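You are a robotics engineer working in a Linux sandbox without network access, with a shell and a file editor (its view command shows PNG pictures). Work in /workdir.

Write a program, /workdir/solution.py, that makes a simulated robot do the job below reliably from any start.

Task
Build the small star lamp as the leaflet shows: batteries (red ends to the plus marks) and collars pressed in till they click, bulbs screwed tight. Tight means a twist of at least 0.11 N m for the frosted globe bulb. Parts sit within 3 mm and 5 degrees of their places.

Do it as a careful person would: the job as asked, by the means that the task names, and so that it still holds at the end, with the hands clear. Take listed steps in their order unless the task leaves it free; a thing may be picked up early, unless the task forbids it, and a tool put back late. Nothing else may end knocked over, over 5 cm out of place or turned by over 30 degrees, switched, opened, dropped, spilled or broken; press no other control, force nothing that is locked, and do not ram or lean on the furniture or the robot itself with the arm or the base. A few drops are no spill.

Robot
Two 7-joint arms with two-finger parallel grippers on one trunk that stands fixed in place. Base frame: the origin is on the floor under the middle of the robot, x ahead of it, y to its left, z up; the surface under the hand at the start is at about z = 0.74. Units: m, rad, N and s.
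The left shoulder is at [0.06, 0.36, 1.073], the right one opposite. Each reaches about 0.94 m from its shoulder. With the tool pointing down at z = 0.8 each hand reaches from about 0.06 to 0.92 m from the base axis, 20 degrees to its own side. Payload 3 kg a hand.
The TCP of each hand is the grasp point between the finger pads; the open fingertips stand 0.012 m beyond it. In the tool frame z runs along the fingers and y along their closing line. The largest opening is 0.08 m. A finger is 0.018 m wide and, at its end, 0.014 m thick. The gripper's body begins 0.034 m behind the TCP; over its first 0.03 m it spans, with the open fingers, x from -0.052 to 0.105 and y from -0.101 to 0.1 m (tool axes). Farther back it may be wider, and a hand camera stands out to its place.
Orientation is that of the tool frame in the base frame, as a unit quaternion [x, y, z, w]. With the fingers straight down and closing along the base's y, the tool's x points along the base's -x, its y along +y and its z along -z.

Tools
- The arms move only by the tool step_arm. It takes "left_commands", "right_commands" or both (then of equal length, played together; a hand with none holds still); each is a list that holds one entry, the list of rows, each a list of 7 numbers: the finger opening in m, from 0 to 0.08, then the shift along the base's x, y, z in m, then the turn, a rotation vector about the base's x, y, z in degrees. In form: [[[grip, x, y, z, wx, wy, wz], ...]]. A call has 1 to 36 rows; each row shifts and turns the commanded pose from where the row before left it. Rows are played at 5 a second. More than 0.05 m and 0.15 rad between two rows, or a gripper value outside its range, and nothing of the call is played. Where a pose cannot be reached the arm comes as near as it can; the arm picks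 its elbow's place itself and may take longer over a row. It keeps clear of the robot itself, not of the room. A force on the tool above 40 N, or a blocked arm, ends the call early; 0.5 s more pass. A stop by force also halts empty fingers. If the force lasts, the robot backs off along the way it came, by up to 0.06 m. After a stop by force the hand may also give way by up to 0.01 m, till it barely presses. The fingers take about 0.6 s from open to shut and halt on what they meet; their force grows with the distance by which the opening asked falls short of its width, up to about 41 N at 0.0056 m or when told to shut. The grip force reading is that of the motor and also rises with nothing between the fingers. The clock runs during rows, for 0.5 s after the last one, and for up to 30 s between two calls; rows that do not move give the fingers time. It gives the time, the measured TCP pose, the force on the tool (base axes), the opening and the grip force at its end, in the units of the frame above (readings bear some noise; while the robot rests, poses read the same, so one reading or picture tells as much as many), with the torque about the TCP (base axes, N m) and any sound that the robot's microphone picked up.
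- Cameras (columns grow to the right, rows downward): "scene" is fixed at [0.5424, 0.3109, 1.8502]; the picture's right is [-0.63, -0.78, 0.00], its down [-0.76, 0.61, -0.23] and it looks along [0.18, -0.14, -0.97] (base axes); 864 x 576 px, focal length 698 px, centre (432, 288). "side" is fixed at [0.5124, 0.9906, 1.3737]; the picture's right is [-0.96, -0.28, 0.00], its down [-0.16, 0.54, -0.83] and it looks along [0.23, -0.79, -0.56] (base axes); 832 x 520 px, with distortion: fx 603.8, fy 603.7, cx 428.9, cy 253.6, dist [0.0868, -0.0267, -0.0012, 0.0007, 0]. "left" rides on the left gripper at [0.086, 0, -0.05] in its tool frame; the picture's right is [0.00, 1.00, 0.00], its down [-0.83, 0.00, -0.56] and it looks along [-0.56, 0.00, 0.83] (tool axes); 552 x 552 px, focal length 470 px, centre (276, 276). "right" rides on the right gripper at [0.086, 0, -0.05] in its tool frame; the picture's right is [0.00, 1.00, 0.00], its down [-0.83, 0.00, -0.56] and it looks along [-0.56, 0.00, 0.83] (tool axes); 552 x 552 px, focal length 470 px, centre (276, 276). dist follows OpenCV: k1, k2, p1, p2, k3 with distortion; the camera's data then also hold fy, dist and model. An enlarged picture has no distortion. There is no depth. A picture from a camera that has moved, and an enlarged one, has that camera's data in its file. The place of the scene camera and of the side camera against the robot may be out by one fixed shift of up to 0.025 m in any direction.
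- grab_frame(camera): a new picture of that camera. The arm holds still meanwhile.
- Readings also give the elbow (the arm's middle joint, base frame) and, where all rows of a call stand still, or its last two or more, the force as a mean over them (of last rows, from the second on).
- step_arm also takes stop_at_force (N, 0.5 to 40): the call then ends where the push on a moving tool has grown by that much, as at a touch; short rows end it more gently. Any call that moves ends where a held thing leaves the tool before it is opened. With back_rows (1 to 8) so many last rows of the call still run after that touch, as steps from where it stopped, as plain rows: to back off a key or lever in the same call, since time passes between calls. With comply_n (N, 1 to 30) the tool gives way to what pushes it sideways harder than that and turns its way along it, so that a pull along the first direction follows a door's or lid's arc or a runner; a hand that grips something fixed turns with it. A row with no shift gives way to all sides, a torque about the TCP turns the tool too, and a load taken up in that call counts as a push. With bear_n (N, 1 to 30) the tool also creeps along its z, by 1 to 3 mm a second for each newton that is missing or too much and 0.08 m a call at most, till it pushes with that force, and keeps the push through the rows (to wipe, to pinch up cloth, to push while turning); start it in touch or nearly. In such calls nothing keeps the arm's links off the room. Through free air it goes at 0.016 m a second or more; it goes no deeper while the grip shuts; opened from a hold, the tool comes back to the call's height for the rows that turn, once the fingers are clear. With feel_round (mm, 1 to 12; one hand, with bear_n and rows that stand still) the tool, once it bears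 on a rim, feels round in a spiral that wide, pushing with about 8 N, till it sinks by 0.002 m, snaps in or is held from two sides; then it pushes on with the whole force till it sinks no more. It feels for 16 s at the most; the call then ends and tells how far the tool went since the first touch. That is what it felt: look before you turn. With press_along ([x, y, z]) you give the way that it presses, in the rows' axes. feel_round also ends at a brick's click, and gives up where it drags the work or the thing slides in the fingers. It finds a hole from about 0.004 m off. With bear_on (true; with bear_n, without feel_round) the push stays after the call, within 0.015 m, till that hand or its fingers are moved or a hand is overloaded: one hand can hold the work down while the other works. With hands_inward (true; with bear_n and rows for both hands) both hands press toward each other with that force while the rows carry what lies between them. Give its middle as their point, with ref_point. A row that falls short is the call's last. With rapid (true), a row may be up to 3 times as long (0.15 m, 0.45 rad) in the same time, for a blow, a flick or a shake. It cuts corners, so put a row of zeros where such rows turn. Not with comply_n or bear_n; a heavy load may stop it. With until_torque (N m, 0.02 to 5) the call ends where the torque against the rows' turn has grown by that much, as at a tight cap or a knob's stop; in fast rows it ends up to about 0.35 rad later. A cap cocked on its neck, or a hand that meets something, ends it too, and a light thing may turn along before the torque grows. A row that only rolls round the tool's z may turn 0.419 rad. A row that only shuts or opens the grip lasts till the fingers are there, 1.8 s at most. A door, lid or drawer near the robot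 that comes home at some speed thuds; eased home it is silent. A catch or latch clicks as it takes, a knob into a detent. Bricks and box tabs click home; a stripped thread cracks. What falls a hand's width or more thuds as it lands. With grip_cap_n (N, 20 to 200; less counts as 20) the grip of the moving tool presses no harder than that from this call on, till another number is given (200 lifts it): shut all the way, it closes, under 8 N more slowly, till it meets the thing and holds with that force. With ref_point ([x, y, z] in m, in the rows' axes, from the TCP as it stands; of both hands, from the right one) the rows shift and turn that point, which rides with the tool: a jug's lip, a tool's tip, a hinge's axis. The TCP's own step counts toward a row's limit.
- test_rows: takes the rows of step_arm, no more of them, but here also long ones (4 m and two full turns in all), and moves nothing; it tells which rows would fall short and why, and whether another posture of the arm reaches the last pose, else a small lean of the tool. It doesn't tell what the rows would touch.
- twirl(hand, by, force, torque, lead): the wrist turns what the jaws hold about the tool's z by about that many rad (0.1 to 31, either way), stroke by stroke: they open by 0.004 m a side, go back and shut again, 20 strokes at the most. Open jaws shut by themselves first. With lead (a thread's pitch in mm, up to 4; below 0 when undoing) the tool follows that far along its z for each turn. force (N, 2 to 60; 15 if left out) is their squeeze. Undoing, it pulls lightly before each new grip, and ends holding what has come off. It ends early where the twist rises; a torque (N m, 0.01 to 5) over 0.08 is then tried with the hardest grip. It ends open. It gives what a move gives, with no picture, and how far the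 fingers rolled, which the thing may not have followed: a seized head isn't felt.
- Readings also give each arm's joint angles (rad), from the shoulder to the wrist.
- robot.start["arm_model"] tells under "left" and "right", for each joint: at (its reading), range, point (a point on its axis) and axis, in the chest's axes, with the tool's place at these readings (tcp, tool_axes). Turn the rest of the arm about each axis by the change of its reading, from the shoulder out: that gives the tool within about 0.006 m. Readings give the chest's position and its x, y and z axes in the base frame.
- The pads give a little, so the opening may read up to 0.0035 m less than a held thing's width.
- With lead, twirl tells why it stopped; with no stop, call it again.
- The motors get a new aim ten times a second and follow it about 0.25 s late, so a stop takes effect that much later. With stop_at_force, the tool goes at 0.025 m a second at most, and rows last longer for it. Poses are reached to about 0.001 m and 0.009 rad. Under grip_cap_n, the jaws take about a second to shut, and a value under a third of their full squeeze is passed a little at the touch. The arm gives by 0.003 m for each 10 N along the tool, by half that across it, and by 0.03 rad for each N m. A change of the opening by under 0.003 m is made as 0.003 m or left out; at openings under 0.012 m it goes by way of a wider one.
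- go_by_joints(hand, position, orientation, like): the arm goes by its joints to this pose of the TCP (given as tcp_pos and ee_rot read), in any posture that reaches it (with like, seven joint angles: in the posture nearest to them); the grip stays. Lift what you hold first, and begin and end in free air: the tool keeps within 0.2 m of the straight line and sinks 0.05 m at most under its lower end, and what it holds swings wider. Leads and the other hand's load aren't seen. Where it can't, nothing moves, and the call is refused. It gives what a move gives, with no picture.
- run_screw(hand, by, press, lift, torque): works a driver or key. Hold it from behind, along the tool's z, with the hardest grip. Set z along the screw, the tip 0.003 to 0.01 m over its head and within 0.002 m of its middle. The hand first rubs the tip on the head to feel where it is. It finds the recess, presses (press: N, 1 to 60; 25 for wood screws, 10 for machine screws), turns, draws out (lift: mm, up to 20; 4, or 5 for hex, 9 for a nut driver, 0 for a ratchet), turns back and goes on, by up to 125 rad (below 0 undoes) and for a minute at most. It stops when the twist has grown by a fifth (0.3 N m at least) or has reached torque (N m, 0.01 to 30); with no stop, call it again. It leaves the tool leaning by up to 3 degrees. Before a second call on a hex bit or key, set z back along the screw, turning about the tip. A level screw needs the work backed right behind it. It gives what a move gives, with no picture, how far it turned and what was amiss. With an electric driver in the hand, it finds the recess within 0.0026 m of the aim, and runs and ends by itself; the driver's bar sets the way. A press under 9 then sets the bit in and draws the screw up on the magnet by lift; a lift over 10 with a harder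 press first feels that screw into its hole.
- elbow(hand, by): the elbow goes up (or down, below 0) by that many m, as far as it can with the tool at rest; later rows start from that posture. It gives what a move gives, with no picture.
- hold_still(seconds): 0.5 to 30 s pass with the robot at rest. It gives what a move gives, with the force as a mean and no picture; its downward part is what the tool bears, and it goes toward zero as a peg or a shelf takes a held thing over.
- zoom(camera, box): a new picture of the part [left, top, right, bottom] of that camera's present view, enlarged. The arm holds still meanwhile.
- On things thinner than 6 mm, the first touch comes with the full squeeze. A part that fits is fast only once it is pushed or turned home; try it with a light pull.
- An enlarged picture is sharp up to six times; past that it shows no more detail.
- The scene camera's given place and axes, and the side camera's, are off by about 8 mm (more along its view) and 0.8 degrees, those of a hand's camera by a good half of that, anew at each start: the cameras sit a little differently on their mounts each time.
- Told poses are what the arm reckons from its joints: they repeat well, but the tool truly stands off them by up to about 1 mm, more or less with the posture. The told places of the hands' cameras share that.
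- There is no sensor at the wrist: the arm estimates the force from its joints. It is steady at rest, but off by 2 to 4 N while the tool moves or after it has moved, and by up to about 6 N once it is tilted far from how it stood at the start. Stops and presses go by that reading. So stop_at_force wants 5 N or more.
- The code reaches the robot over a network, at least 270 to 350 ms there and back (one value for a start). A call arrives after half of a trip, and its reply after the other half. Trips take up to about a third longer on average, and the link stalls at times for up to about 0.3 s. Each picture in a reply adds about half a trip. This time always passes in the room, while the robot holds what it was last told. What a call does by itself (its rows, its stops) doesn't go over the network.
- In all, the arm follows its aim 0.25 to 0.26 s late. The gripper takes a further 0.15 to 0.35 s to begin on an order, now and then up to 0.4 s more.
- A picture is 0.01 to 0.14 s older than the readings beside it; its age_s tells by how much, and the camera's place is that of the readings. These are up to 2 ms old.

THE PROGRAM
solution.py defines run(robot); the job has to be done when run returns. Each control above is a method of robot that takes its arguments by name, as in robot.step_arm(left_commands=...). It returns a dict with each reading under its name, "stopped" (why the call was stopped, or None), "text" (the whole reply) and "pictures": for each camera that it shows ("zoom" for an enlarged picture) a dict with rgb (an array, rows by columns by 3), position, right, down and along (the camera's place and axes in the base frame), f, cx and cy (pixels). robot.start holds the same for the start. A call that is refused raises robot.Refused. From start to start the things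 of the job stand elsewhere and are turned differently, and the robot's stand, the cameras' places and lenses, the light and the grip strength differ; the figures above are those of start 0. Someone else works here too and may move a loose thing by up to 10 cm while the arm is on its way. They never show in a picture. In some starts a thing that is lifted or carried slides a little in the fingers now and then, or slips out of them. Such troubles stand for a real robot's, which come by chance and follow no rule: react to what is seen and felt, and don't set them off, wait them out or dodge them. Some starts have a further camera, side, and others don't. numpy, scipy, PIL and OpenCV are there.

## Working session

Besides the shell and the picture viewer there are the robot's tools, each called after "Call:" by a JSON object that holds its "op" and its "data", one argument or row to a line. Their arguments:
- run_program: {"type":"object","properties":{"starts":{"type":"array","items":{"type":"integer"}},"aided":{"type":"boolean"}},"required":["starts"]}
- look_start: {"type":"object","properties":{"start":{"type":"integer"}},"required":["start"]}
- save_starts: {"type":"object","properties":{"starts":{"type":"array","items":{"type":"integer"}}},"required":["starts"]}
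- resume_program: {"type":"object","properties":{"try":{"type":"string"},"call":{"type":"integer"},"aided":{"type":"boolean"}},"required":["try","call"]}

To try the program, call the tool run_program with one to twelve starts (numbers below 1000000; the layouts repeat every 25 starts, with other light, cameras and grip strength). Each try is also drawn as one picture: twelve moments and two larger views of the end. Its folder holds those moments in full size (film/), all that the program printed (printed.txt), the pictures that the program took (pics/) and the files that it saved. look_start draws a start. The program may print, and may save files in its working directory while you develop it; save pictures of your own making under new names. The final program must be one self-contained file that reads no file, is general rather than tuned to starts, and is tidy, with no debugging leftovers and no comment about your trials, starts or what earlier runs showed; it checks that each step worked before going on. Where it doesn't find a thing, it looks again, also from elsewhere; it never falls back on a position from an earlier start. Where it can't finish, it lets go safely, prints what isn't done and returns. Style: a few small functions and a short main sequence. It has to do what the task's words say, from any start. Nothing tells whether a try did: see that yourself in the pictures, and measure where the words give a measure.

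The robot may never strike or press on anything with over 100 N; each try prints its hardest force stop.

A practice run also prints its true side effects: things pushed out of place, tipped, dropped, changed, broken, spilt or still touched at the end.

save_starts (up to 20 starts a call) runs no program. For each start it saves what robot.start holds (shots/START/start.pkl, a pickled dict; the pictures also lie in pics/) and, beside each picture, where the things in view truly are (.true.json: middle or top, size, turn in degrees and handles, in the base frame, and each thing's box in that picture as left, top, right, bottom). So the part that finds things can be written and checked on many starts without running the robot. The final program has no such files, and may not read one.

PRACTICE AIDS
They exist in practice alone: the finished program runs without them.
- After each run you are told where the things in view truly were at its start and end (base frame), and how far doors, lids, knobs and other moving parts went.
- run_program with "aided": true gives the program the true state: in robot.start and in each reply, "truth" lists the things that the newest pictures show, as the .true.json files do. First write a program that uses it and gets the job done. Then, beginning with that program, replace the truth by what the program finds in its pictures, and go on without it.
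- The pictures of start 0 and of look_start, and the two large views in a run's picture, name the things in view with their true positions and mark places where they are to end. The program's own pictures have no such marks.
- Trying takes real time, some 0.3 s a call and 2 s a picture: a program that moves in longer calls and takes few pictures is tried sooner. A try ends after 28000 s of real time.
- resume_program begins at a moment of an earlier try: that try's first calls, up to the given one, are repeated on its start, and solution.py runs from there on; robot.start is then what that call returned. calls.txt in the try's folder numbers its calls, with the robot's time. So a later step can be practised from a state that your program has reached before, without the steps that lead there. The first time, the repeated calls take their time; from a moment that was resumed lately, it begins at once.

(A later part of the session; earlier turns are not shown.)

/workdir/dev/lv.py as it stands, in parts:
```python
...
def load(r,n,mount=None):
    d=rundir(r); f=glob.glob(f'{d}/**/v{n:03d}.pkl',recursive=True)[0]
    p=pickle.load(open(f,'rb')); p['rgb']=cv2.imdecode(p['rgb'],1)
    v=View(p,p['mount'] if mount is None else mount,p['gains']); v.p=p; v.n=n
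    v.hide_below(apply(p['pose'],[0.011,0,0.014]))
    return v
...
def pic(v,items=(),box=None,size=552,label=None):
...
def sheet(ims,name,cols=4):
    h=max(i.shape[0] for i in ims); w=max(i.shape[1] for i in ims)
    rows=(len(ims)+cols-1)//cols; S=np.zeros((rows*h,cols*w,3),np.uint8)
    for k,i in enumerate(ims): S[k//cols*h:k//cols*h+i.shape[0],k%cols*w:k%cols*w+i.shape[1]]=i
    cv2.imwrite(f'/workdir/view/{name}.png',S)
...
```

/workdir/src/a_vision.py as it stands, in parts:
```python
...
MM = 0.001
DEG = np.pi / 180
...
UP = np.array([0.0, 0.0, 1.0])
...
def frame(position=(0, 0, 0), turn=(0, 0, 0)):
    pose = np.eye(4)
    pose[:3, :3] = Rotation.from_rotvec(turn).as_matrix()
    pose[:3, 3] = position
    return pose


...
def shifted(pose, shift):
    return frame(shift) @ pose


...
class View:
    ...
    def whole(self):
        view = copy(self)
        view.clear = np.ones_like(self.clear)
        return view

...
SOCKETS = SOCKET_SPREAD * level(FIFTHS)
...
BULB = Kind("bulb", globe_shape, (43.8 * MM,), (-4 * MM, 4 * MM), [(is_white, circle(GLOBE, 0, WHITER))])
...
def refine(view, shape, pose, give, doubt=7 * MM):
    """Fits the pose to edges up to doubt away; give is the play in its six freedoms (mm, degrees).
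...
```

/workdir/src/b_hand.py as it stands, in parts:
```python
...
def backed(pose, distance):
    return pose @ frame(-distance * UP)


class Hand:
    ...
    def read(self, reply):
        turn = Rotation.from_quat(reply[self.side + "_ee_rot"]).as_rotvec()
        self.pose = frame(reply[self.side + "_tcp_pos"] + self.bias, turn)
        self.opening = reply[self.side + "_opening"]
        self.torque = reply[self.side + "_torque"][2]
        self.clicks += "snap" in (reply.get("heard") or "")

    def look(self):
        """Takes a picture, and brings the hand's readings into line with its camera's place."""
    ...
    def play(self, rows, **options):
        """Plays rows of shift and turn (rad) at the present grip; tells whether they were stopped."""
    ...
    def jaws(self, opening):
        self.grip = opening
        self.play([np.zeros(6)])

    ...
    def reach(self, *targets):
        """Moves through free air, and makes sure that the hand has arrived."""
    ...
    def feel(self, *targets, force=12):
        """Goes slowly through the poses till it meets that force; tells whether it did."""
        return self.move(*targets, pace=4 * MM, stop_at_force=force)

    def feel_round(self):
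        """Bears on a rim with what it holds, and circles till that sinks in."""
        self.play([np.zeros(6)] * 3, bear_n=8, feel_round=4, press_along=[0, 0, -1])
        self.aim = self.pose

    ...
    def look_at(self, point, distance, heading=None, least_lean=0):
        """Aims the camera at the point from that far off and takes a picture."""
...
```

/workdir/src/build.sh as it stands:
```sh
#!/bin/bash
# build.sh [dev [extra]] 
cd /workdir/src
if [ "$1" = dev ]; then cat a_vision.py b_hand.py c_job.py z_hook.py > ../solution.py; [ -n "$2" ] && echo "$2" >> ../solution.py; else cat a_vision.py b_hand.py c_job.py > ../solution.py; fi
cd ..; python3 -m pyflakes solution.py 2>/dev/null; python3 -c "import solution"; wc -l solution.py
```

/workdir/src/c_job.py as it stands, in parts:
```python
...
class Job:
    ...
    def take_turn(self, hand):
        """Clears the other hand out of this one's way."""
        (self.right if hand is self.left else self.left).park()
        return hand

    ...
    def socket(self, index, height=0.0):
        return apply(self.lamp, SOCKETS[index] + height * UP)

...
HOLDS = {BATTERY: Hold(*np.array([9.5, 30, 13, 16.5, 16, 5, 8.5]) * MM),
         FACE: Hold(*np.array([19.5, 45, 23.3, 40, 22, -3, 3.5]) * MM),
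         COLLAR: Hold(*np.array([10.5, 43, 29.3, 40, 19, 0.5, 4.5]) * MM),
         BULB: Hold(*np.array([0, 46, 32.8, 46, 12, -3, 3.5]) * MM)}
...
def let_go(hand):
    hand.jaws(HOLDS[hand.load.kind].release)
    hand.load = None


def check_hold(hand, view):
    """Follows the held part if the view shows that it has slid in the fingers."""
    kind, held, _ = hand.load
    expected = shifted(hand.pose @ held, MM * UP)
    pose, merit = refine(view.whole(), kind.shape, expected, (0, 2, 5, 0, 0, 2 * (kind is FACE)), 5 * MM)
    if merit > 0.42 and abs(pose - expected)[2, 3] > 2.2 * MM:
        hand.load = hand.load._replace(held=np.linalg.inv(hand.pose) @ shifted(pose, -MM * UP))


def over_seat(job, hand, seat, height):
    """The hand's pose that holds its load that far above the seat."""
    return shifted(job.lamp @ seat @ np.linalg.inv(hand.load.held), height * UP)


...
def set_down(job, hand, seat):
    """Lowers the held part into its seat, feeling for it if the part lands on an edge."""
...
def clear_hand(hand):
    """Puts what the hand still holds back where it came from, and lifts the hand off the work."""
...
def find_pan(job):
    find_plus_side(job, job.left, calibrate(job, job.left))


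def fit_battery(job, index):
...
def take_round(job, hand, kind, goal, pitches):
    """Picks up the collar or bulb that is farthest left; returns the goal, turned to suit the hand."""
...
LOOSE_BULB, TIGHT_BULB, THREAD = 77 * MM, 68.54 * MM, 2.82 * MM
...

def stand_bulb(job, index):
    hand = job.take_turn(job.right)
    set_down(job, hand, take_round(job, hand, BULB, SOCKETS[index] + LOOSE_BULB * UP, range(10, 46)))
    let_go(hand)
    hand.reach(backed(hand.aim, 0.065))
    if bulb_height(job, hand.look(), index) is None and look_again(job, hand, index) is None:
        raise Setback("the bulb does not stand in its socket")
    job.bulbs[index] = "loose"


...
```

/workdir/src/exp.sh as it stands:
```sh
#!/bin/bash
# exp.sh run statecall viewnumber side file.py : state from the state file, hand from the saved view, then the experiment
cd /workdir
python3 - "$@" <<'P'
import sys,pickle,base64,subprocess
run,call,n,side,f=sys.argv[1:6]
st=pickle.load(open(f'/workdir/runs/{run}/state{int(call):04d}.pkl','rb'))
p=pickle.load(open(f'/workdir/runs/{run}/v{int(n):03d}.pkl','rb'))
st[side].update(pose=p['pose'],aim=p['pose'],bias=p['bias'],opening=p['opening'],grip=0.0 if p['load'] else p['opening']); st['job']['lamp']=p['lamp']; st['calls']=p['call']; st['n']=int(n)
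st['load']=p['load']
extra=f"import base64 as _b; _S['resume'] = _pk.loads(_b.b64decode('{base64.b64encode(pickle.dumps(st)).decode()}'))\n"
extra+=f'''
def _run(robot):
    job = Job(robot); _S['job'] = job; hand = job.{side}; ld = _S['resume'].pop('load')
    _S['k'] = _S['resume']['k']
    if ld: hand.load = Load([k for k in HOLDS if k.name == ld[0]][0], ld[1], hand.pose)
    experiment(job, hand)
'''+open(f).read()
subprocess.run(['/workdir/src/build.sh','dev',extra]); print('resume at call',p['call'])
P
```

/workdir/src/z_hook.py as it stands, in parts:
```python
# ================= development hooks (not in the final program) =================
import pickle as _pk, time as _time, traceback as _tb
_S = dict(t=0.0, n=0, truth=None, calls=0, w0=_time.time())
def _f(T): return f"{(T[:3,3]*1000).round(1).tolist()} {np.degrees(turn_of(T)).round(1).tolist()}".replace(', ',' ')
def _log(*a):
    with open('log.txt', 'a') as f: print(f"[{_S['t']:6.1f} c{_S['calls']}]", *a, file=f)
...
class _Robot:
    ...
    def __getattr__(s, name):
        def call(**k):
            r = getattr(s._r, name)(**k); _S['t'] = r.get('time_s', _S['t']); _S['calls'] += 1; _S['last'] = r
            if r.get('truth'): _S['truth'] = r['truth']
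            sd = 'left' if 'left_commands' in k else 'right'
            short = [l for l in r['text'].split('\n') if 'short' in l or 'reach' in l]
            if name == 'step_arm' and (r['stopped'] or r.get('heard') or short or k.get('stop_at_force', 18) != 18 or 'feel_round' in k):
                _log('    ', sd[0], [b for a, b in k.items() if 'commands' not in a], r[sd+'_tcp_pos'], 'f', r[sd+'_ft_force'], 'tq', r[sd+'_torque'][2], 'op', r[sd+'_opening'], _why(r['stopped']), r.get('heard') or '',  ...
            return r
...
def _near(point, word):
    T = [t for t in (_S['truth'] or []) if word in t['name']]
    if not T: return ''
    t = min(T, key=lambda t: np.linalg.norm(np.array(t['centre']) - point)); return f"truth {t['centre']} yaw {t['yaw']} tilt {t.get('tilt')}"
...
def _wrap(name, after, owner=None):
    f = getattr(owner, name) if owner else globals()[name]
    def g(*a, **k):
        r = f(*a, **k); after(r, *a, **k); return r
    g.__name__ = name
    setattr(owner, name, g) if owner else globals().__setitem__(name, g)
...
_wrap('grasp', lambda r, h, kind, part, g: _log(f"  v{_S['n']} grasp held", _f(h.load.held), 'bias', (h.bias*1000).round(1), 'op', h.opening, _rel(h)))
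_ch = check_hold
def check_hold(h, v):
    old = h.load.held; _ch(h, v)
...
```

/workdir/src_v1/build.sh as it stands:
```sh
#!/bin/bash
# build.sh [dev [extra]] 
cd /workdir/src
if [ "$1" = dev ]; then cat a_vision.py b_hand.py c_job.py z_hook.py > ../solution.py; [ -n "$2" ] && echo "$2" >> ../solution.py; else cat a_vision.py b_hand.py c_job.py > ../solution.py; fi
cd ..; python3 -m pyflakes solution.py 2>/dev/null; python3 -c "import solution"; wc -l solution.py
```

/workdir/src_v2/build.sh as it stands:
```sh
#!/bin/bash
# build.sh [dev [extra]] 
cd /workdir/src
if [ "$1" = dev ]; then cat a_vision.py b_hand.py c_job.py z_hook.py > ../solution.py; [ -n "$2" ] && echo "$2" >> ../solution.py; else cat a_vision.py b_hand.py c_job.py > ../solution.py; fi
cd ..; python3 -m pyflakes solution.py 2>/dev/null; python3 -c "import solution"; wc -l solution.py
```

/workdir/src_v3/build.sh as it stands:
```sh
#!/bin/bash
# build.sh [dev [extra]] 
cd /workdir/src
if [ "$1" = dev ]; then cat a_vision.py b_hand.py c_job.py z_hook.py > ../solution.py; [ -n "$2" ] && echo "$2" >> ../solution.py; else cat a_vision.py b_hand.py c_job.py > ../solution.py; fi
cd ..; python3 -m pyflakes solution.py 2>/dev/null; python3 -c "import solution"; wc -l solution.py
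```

View /workdir/view/v.png

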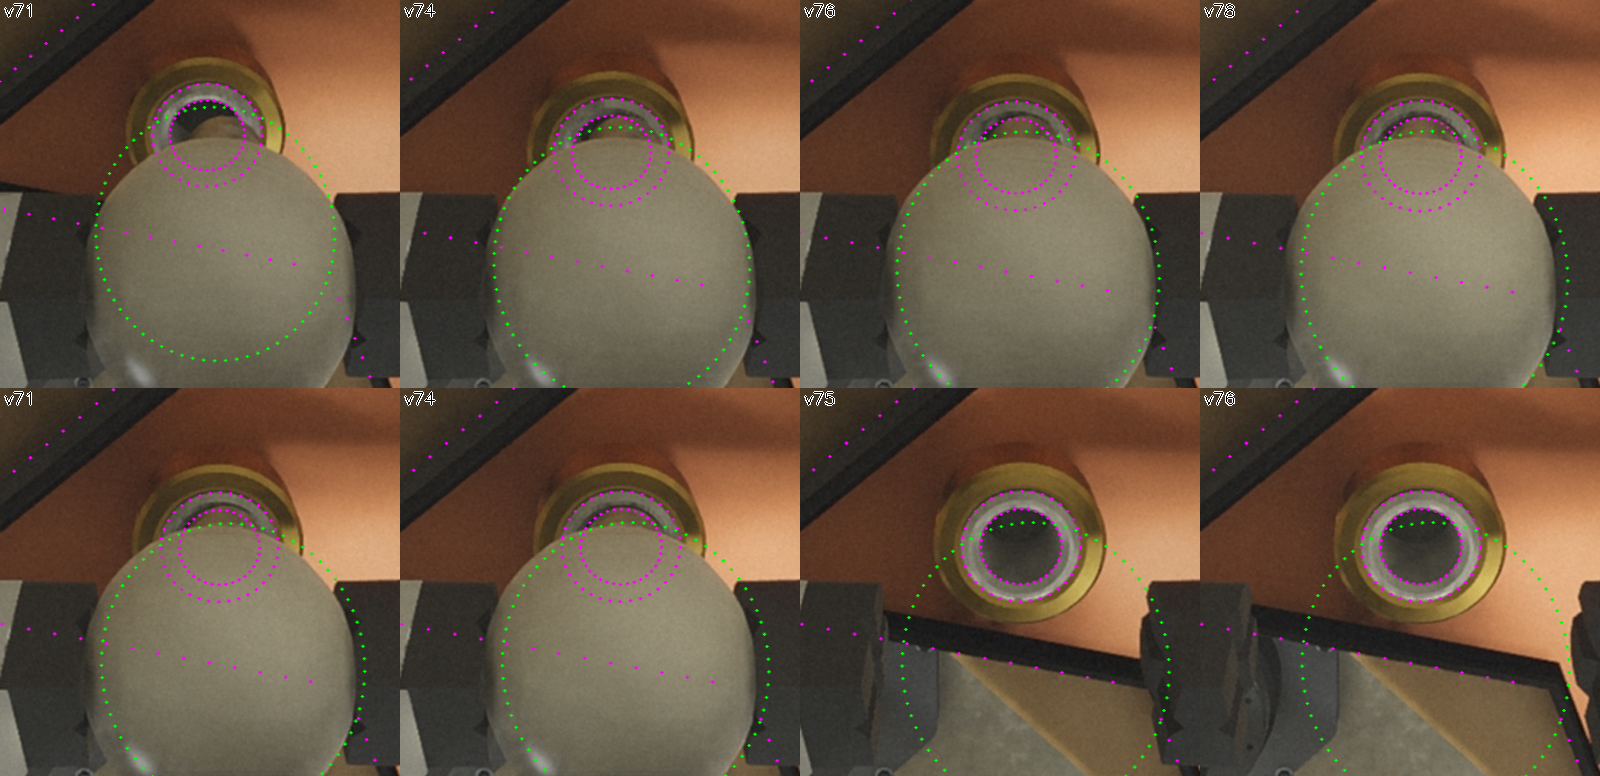

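```bash
cd /workdir; cat > dev/e1.py <<'E'
def experiment(job, hand):
    seat = np.linalg.inv(job.lamp) @ shifted(hand.pose @ hand.load.held, (0,0,0)); seat[:3,3] = SOCKETS[2] + LOOSE_BULB*UP
    def show(tag):
        f = _S['last']['right_ft_force']; aim = hand.aim
        hand.look(); hand.aim = aim
        print(tag, f, 'op', hand.opening, 'hand', _f(np.linalg.inv(job.lamp @ seat) @ hand.pose @ held), _near(job.socket(2, 0.07), 'globe'))
    held = hand.load.held
    hand.feel(over_seat(job, hand, seat, -3*MM)); show('low')
    for k in range(3):
        off = (np.linalg.inv(job.lamp @ seat) @ hand.pose @ held)[:3, 3]
        held = held @ frame(turn=np.cross(UP, off) / 0.036)
        hand.load = hand.load._replace(held=held)
        hand.feel(over_seat(job, hand, seat, 3*MM), over_seat(job, hand, seat, -3*MM)); show('again')
    hand.load = None
    hand.jaws(0.046); show('46')
    hand.reach(backed(hand.aim, 0.065)); show('away')
E
src/exp.sh 027_start48 220 70 right dev/e1.py
```

```text
1222 solution.py
resume at call 230
```

Call:
{"op": "resume_program", "data": {
  "try": "027_start48",
  "call": 230,
  "aided": true
}}

```text
start 48: the program ran to its end; ended at 382 s after 12 calls; force stops 0; side effects: none; picture: runs/030_start48/film.png
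truly, at the start (base frame, m): black star pan middle [0.795, 0.155, 0.762], turned -94.0 degrees; copper star face middle [0.806, 0.452, 0.753], turned -84.0 degrees; blue battery middle [0.595, -0.042, 0.753], turned -102.0 degrees; blue battery middle [0.635, -0.051, 0.753], turned -102.0 degrees; brass collar middle [0.701, -0.057, 0.747], turned -118.0 degrees; brass collar middle [0.74, -0.118, 0.747], turned -89.0 degrees; brass collar middle [0.609, -0.124, 0.747], turned -76.0 degrees; brass collar middle [0.741, -0.2, 0.747], turned -86.0 degrees; brass collar middle [0.639, -0.222, 0.747], turned -81.0 degrees; frosted globe bulb middle [0.867, -0.061, 0.773], turned -85.0 degrees; frosted globe bulb middle [0.873, -0.129, 0.773], turned -85.0 degrees; frosted globe bulb middle [0.879, -0.197, 0.773], turned -85.0 degrees; frosted globe bulb middle [0.806, -0.101, 0.773], turned -85.0 degrees; frosted globe bulb middle [0.812, -0.168, 0.773], turned -85.0 degrees; battery rest middle [0.615, -0.046, 0.744], turned -102.0 degrees; gingerbread fence middle [0.699, -0.397, 0.77], turned -90.0 degrees
truly, at the end (base frame, m): black star pan middle [0.673, 0.145, 0.762], turned -85.0 degrees; copper star face middle [0.672, 0.144, 0.779], turned -85.0 degrees; brass collar middle [0.604, 0.095, 0.777], turned -91.0 degrees; brass collar middle [0.689, 0.075, 0.777], turned -73.0 degrees; brass collar middle [0.597, 0.182, 0.777], turned -55.0 degrees; brass collar middle [0.734, 0.15, 0.777], turned -64.0 degrees; brass collar middle [0.677, 0.216, 0.777], turned -41.0 degrees; frosted globe bulb middle [0.867, -0.061, 0.773], turned -85.0 degrees; frosted globe bulb middle [0.597, 0.182, 0.806], turned -54.0 degrees; frosted globe bulb middle [0.689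, 0.075, 0.806], turned -62.0 degrees; frosted globe bulb middle [0.677, 0.216, 0.806], turned -61.0 degrees; frosted globe bulb middle [0.734, 0.15, 0.806], turned -62.0 degrees; battery rest middle [0.616, -0.046, 0.744], turned -102.0 degrees; bulb stand middle [0.841, -0.132, 0.75], turned -85.0 degrees
low [-4.2, -2.5, 8.7] op 0.033 hand [-0.4 -1.7 2.2] [-0.1 -0.0 0.0] truth [0.597, 0.183, 0.809] yaw -54.0 tilt 5
again [-2.2, -2.4, 6.9] op 0.033 hand [-0.1 -0.3 2.2] [0.4 -0.2 0.1] truth [0.598, 0.183, 0.809] yaw -54.0 tilt 4
again [-2.7, -2.3, 7.5] op 0.033 hand [0.3 0.1 1.6] [0.0 -0.2 0.1] truth [0.598, 0.182, 0.809] yaw -54.0 tilt 3
again [-1.7, -1.8, 6.4] op 0.033 hand [-0.1 -0.3 1.2] [0.1 -0.2 0.1] truth [0.597, 0.183, 0.808] yaw -54.0 tilt 2
46 [1.2, 1.0, -0.2] op 0.046 hand [0.2 -0.3 0.9] [0.1 -0.2 0.1] truth [0.597, 0.182, 0.806] yaw -54.0 tilt 0
away [1.1, 1.4, -0.7] op 0.046 hand [24.1 2.8 56.9] [0.1 -0.2 0.1] truth [0.597, 0.182, 0.806] yaw -54.0 tilt 0
```

```bash
cd /workdir; cat > dev/e1.py <<'E'
def experiment(job, hand):
    seat = np.linalg.inv(job.lamp) @ shifted(hand.pose @ hand.load.held, (0,0,0)); seat[:3,3] = SOCKETS[2] + LOOSE_BULB*UP
    def show(tag):
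        f = _S['last']['right_ft_force']; aim = hand.aim; txt = _S['last']['stopped']
        hand.look(); hand.aim = aim
        print(tag, f, 'op', hand.opening, 'hand', _f(np.linalg.inv(job.lamp @ seat) @ hand.pose @ held), _near(job.socket(2, 0.07), 'globe'), txt)
    held = hand.load.held
    hand.feel(over_seat(job, hand, seat, -3*MM)); show('low')
    for k in range(2):
        off = (np.linalg.inv(job.lamp @ seat) @ hand.pose @ held)[:3, 3]
        held = held @ frame(turn=np.cross(UP, off) / 0.025)
        hand.load = hand.load._replace(held=held)
        hand.feel(over_seat(job, hand, seat, 3*MM), over_seat(job, hand, seat, -3*MM)); show('again')
    hand.play([np.zeros(6)]*10); show('wait')
    hand.feel(over_seat(job, hand, seat, -6*MM), force=15); show('harder')
    hand.feel(over_seat(job, hand, seat, 0*MM), force=15); show('zero')
    hand.feel_round(); show('round')
    hand.load = None
    hand.jaws(0.046); show('46')
    hand.reach(backed(hand.aim, 0.065)); show('away')
E
src/exp.sh 027_start48 220 70 right dev/e1.py
```

```text
1226 solution.py
resume at call 230
```

Call:
{"op": "resume_program", "data": {
  "try": "027_start48",
  "call": 230,
  "aided": true
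}}

```text
start 48: the program ran to its end; ended at 393 s after 18 calls; force stops 0; side effects: none; picture: runs/031_start48/film.png
truly, at the start (base frame, m): black star pan middle [0.795, 0.155, 0.762], turned -94.0 degrees; copper star face middle [0.806, 0.452, 0.753], turned -84.0 degrees; blue battery middle [0.595, -0.042, 0.753], turned -102.0 degrees; blue battery middle [0.635, -0.051, 0.753], turned -102.0 degrees; brass collar middle [0.701, -0.057, 0.747], turned -118.0 degrees; brass collar middle [0.74, -0.118, 0.747], turned -89.0 degrees; brass collar middle [0.609, -0.124, 0.747], turned -76.0 degrees; brass collar middle [0.741, -0.2, 0.747], turned -86.0 degrees; brass collar middle [0.639, -0.222, 0.747], turned -81.0 degrees; frosted globe bulb middle [0.867, -0.061, 0.773], turned -85.0 degrees; frosted globe bulb middle [0.873, -0.129, 0.773], turned -85.0 degrees; frosted globe bulb middle [0.879, -0.197, 0.773], turned -85.0 degrees; frosted globe bulb middle [0.806, -0.101, 0.773], turned -85.0 degrees; frosted globe bulb middle [0.812, -0.168, 0.773], turned -85.0 degrees; battery rest middle [0.615, -0.046, 0.744], turned -102.0 degrees; gingerbread fence middle [0.699, -0.397, 0.77], turned -90.0 degrees
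truly, at the end (base frame, m): black star pan middle [0.672, 0.144, 0.762], turned -84.0 degrees; copper star face middle [0.671, 0.144, 0.779], turned -84.0 degrees; brass collar middle [0.605, 0.093, 0.777], turned -89.0 degrees; brass collar middle [0.69, 0.075, 0.777], turned -72.0 degrees; brass collar middle [0.595, 0.179, 0.777], turned -54.0 degrees; brass collar middle [0.733, 0.15, 0.777], turned -63.0 degrees; brass collar middle [0.675, 0.215, 0.777], turned -40.0 degrees; frosted globe bulb middle [0.867, -0.061, 0.773], turned -85.0 degrees; frosted globe bulb middle [0.595, 0.179, 0.806], turned -53.0 degrees; frosted globe bulb middle [0.69, 0.075, 0.806], turned -61.0 degrees; frosted globe bulb middle [0.675, 0.215, 0.806], turned -60.0 degrees; frosted globe bulb middle [0.733, 0.15, 0.806], turned -60.0 degrees; battery rest middle [0.616, -0.046, 0.744], turned -102.0 degrees; bulb stand middle [0.841, -0.132, 0.75], turned -85.0 degrees
low [-4.2, -2.5, 8.7] op 0.033 hand [-0.4 -1.7 2.2] [-0.1 -0.0 0.0] truth [0.597, 0.183, 0.809] yaw -54.0 tilt 5 None
again [-2.9, -3.4, 8.6] op 0.033 hand [-0.1 -0.1 2.1] [0.3 -0.2 0.2] truth [0.598, 0.183, 0.809] yaw -54.0 tilt 3 None
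again [-2.1, -3.8, 6.3] op 0.033 hand [0.4 -0.2 1.5] [0.3 -0.1 0.1] truth [0.597, 0.183, 0.809] yaw -54.0 tilt 3 None
wait [-3.1, -3.6, 6.5] op 0.033 hand [0.1 -0.7 0.8] [0.2 -0.1 0.2] truth [0.597, 0.183, 0.808] yaw -54.0 tilt 2 None
harder [-4.3, -3.6, 11.0] op 0.033 hand [0.0 -0.4 -0.6] [0.2 -0.1 0.1] truth [0.597, 0.182, 0.806] yaw -53.0 tilt 3 None
zero [0.7, -0.1, -1.5] op 0.033 hand [-0.5 -0.8 0.9] [0.2 -0.0 0.2] truth [0.597, 0.183, 0.808] yaw -53.0 tilt 0 None
round [0.5, 0.8, 1.1] op 0.033 hand [4.0 0.7 -1.3] [-0.0 0.7 0.3] truth [0.595, 0.179, 0.806] yaw -53.0 tilt 1 stopped in row 3 (right hand): it sank and bears again, or is held from two sides; the commanded pose is now the measured one
46 [0.6, 0.7, 0.6] op 0.046 hand [3.8 0.9 -2.7] [0.0 0.7 0.3] truth [0.595, 0.179, 0.806] yaw -53.0 tilt 0 None
away [1.8, 0.7, -0.5] op 0.046 hand [30.0 5.3 56.4] [0.0 0.8 0.4] truth [0.595, 0.179, 0.806] yaw -53.0 tilt 0 None
```

```bash
cd /workdir; for d in runs/02[67]_*; do awk -v d=${d:5} '/==/{s=$0; sub(/.*== /,"",s); sub(/ wall.*/,"",s)} /TAKEN/{sub(/^[^v]*/,""); print d,s,$0}' $d/log.txt; done | cut -c1-200; echo; grep -h -A12 "v75 grasp" runs/027_start48/log.txt | cut -c1-200;  for d in runs/027_*; do awk -v d=${d:5} '/==/{s=$0; sub(/.*== /,"",s); sub(/ wall.*/,"",s)} /\[8, 4/{print d,s,$0} /seated False/{print d,s,$0}' $d/log.txt; done | cut -c1-250
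```

```text
026_start42 fit_collar [0] v44 hold change [-0.0 -0.1 7.5] [-0.0 0.0 -0.0] op 0.0298 q 0.48 TAKEN true-est [-2.0, -0.8, -6.2] yaw 125 tilt 164
026_start42 fit_collar [0] v45 hold change [0.0 0.0 -4.4] [0.0 -0.0 0.0] op 0.0295 q 0.54 TAKEN true-est [-1.7, -0.5, -0.8] yaw 129 tilt 177
026_start44 stand_bulb [4] v63 hold change [0.0 -0.1 -1.2] [-0.0 -0.0 -0.0] op 0.0332 q 0.70 TAKEN true-est [-1.9, -0.1, -8.7] yaw 90 tilt 0
027_start48 stand_bulb [2] v76 hold change [0.0 -1.2 4.4] [0.0 0.0 -0.0] op 0.0331 q 0.44 TAKEN 
027_start61 fit_collar [0] v48 hold change [-0.0 -0.1 3.2] [-0.0 -0.0 0.0] op 0.03 q 0.59 TAKEN 

[ 387.8 c244]   v75 grasp held [0.2 0.0 0.1] [-0.2 149.9 -0.1] bias [-1.4 -0.1 -0.3] op 0.0331 
[ 392.1 c246]   v76 hold change [0.0 -1.2 4.4] [0.0 0.0 -0.0] op 0.0331 q 0.44 TAKEN 
[ 392.1 c246]   v76 lamp [657.9 144.1 740.0] [0.0 0.0 5.3] q 0.96
[ 393.8 c248]   v77 hold change [-0.0 -0.0 0.6] [0.0 0.0 0.0] op 0.0331 q 0.41  
[ 396.3 c249]      r [12] [0.5957, 0.1818, 0.8163] f [0.7, 2.8, 0.9] tq 0.13 op 0.0331 STOP  
[ 396.3 c249]   set down off [-0.3 -0.6 2.7] [0.1 0.5 0.4]
[ 398.9 c252]   v78 bulb 2 height 77.98 off [-0.7 -1.1 78. ] q 1.00 
[ 398.9 c252] == stand_bulb [3] wall 869
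[ 402.5 c254]   v79 sight bulb []
[ 404.8 c256]   v80 sight bulb []
[ 407.6 c258]   v81 sight bulb []
[ 410.6 c260]   v82 sight bulb []
[ 413.4 c262]   v83 sight bulb []
027_start53 fit_collar [0] [ 256.6 c152]      r [8, 4, [0, 0, -1]] [0.733, 0.1484, 0.7895] f [2.6, 1.3, 0.8] tq 0.03 op 0.0299 it sank and bears again, or is held from two sides; the commanded pose is now the measured one  
```

```bash
cd /workdir/dev; python3 - <<'E'
from lv import *
ims=[]
for d,ns in (('027_start48',(75,76,77)),('026_start44',(62,63,64)),('026_start28',(58,59,60)),('027_start71',(62,63,64))):
    d='/workdir/runs/'+d; held=load(d,ns[1]).p['load'][1]
    for n in ns:
        v=load(d,n); P=v.p['pose']@held
        pose,q=refine(v.whole(),globe_shape,P,(0,2,5,0,0,0),5*MM)
        ims.append(pic(v,[(globe_shape,P),(globe_shape,pose)],box=(150,330,400,552),size=380,label='%s v%d q%.2f'%(d[-2:],n,q)))
sheet(ims,'v',3)
E
```

```text
(no output)
```

View /workdir/view/v.png

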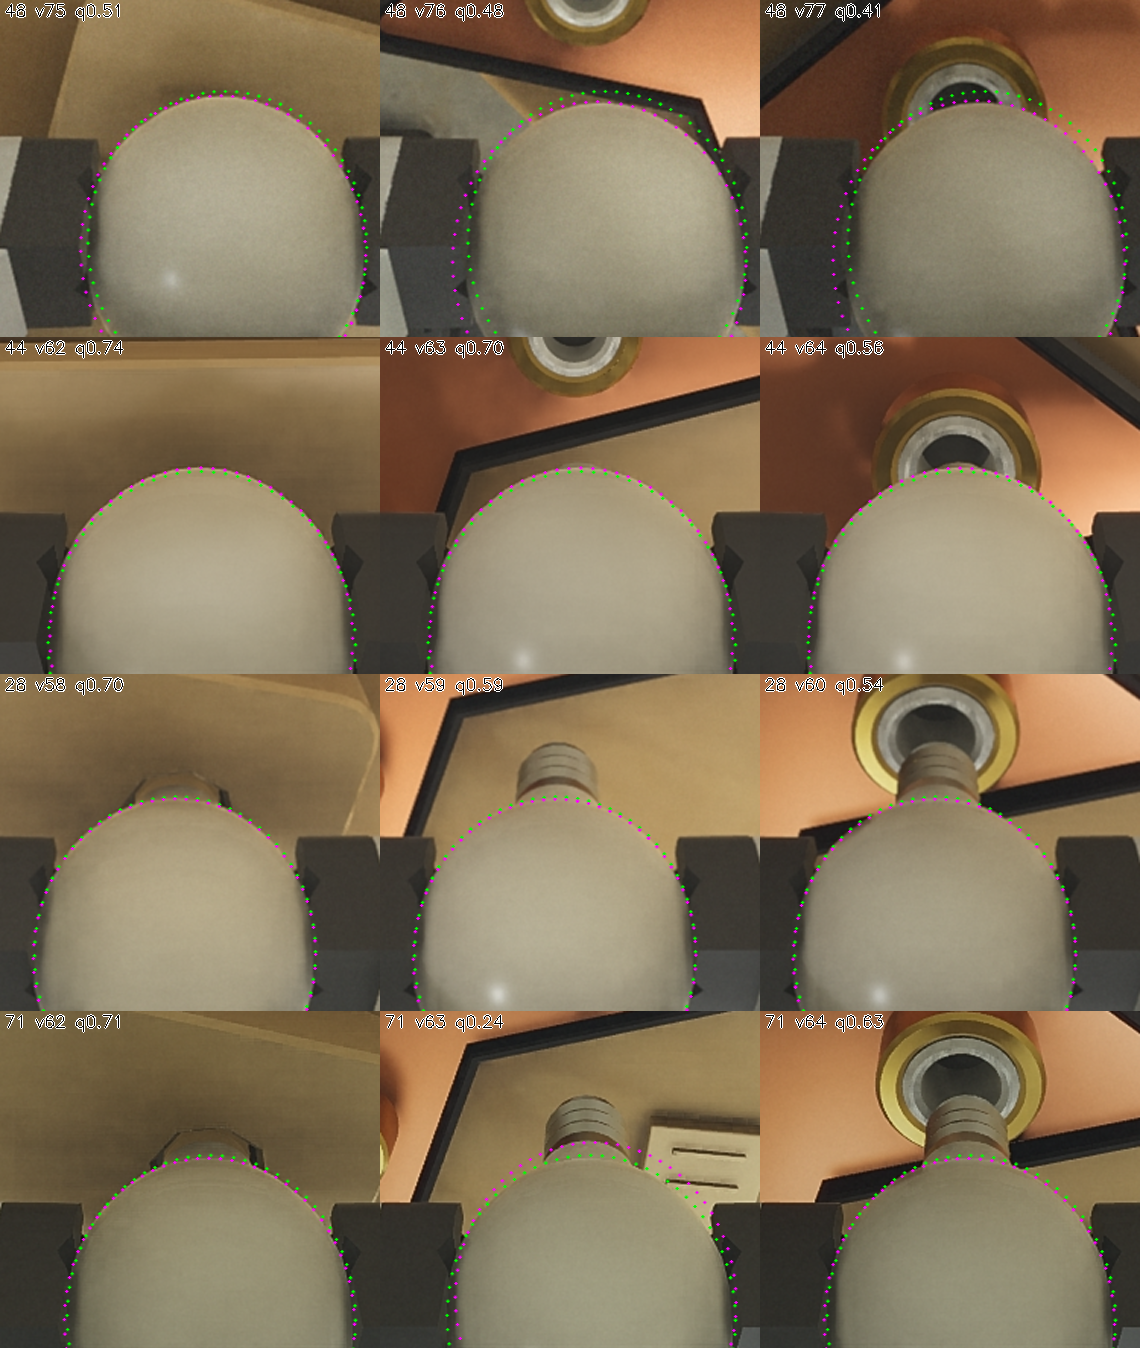

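```bash
cd /workdir; tail -n +24 runs/027_start52/log.txt | head -14 | cut -c1-200; cd dev; python3 lv.py /workdir/runs/027_start52 552 3 10 11 13
```

```text
[  45.3 c28]   v10 lamp [699.0 133.2 740.4] [0.0 0.0 8.9] q 0.96
[  47.0 c30]   v11 hold change [-0.0 0.3 1.0] [0.0 0.0 0.0] op 0.0131 q 0.62  
[  49.1 c31]      l [12] [0.7133, 0.1348, 0.771] f [-0.4, -1.1, 2.2] tq 0.01 op 0.0131   
[  49.1 c31]   set down off [0.7 0.5 5.2] [0.4 0.0 -0.0]
[  51.2 c32]      l [22] [0.7126, 0.135, 0.7649] f [-0.2, 0.0, 1.7] tq -0.04 op 0.0131 STOP snap 
[  52.4 c33]      l [12] [0.7124, 0.1351, 0.7649] f [2.5, -2.0, 7.0] tq 0.15 op 0.0131   
[  55.8 c35] == fit_battery [1] wall 111
[  58.0 c37]   v12 sight battery []
[  60.0 c39]   v13 sight battery []
[  63.1 c41]   v14 sight battery []
[  66.8 c43]   v15 sight battery []
[  70.2 c45]   v16 sight battery []
[  72.7 c47]   v17 sight battery [[710.2, 39.2, 753.0]]
[  77.3 c49]   v18 sight battery []
```

View /workdir/view/v.png

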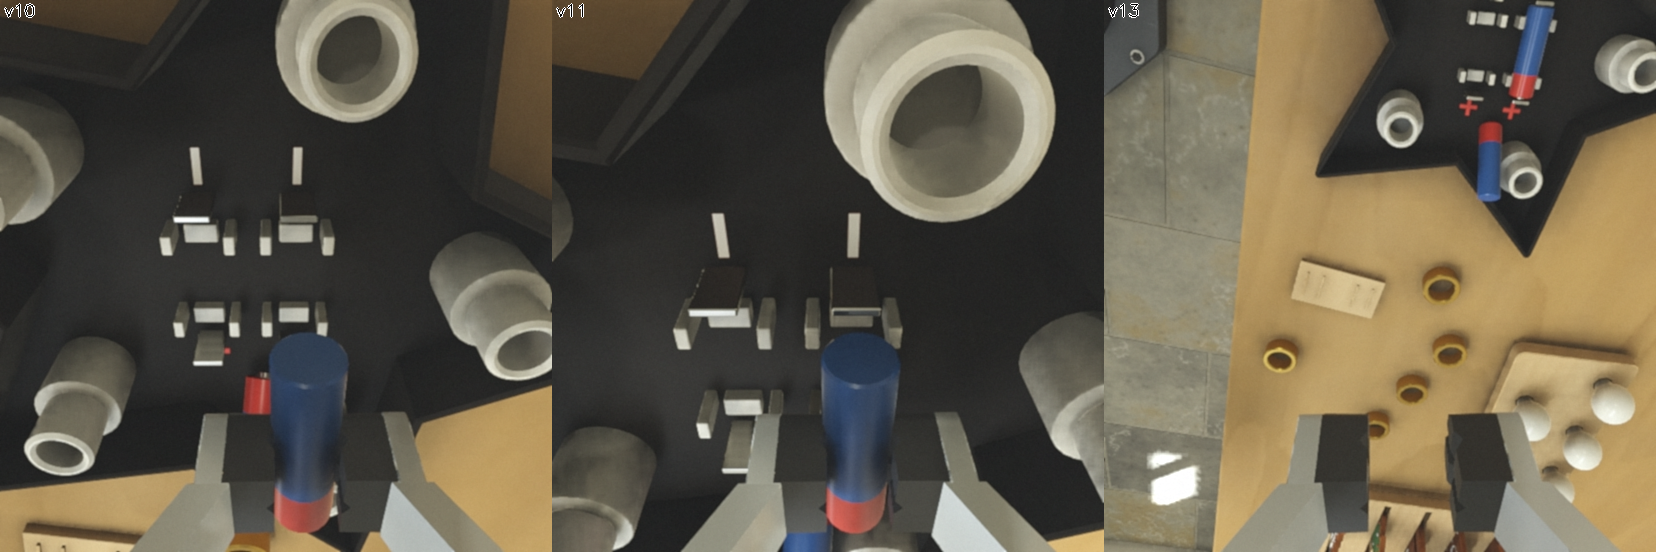

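```bash
cd /workdir; python3 - <<'E'
p='src/c_job.py'; s=open(p).read()
def rep(a,b,n=1):
    global s
    assert s.count(a)==n,(a,s.count(a)); s=s.replace(a,b)
rep("    if merit > 0.42 and abs(pose - expected)[2, 3] > 2.2 * MM:","    if merit > (0.55 if kind is BULB else 0.42) and abs(pose - expected)[2, 3] > 2.2 * MM:")
rep('''def stand_bulb(job, index):
    hand = job.take_turn(job.right)
    set_down(job, hand, take_round(job, hand, BULB, SOCKETS[index] + LOOSE_BULB * UP, range(10, 46)))
    let_go(hand)
''','''def settle_bulb(job, hand, seat):
    """Rights a bulb that has tipped in the fingers, as told by how far its socket pushes the hand aside."""
    for _ in range(3):
        off = (np.linalg.inv(job.lamp @ seat) @ hand.pose @ hand.load.held)[:3, 3]
        if np.hypot(*off[:2]) < 1.1 * MM and off[2] < 0.6 * MM:
            return
        hand.load = hand.load._replace(held=hand.load.held @ frame(turn=np.cross(UP, off) / (30 * MM)))
        hand.feel(over_seat(job, hand, seat, off[2] + MM), over_seat(job, hand, seat, -5 * MM), force=15)


def stand_bulb(job, index):
    hand = job.take_turn(job.right)
    seat = take_round(job, hand, BULB, SOCKETS[index] + LOOSE_BULB * UP, range(10, 46))
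    set_down(job, hand, seat)
    settle_bulb(job, hand, seat)
    let_go(hand)
''')
open(p,'w').write(s)

p='src/z_hook.py'; s=open(p).read()
rep('''            r = getattr(s._r, name)(**k);''','''            if name == 'step_arm' and _S.get('armed'):
                key = [a for a in k if 'commands' in a][0]; rows = k[key][0]
                if len(rows) > 5:
                    at = int(len(rows) * _S['rng'].uniform(*_S.get('span', (0.2, 0.9)))); _log('  DROP at row', at, 'of', len(rows))
                    rows = [r if i < at else [_S['armed']] + r[1:] for i, r in enumerate(rows[:at + 3])] + [[_S['armed']] + [0.0] * 6] * 4 + [[0.0] * 7] * 6
                    k[key] = [rows[-36:]]; _S['armed'] = None; s._r.step_arm(**k); k[key] = [[[0.0] * 7]]; _S['calls'] += 1
            r = getattr(s._r, name)(**k);''')
rep('''_ch = check_hold
''','''def _arm(r, h, kind, *a):
    if _S.get('drops', {}).get(kind.name, 0) > 0 and sys._getframe(2).f_code.co_name != 'carry_off':
        _S.setdefault('rng', np.random.default_rng(int(abs(h.pose[:3, 3].sum()) * 1e7)))
        _S['drops'][kind.name] -= 1; _S['armed'] = HOLDS[kind].width + 0.012
_wrap('grasp', _arm)
_wrap('settle_bulb', lambda r, job, h, seat: _log('  settled off', _f(np.linalg.inv(job.lamp @ seat) @ h.pose @ h.load.held)))
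_ch = check_hold
''')
rep("import pickle as _pk,","import sys, pickle as _pk,")
open(p,'w').write(s)
E
cat > dev/e2.py <<'E'
_S['span'] = (0.3, 0.85)
def _views(job, hand, point):
    job.take_turn(hand)
    vs = [hand.look_at(point, 0.28, -hand.sign * h * DEG) for h in (-90, 0, 90, 179.9)]
    _log('  VIEWS', [v.n for v in vs], [(t['name'], t['centre'], t['yaw'], t.get('tilt')) for t in _S['truth'] if t['name'] in ('blue battery', 'brass collar', 'copper star face')])
def _run(robot):
    job = Job(robot); _S['job'] = job
    find_pan(job)
    for k in range(2):
        _S['drops'] = dict(battery=1)
        try: fit_battery(job, k)
        except Setback as e:
            job.spare.clear(); clear_hand(job.left)
        _views(job, job.left, job.lamp[:3, 3] + 0.02 * UP)
    _S['drops'] = {}
E
src/build.sh dev "$(cat dev/e2.py)"
```

```text
1237 solution.py
```

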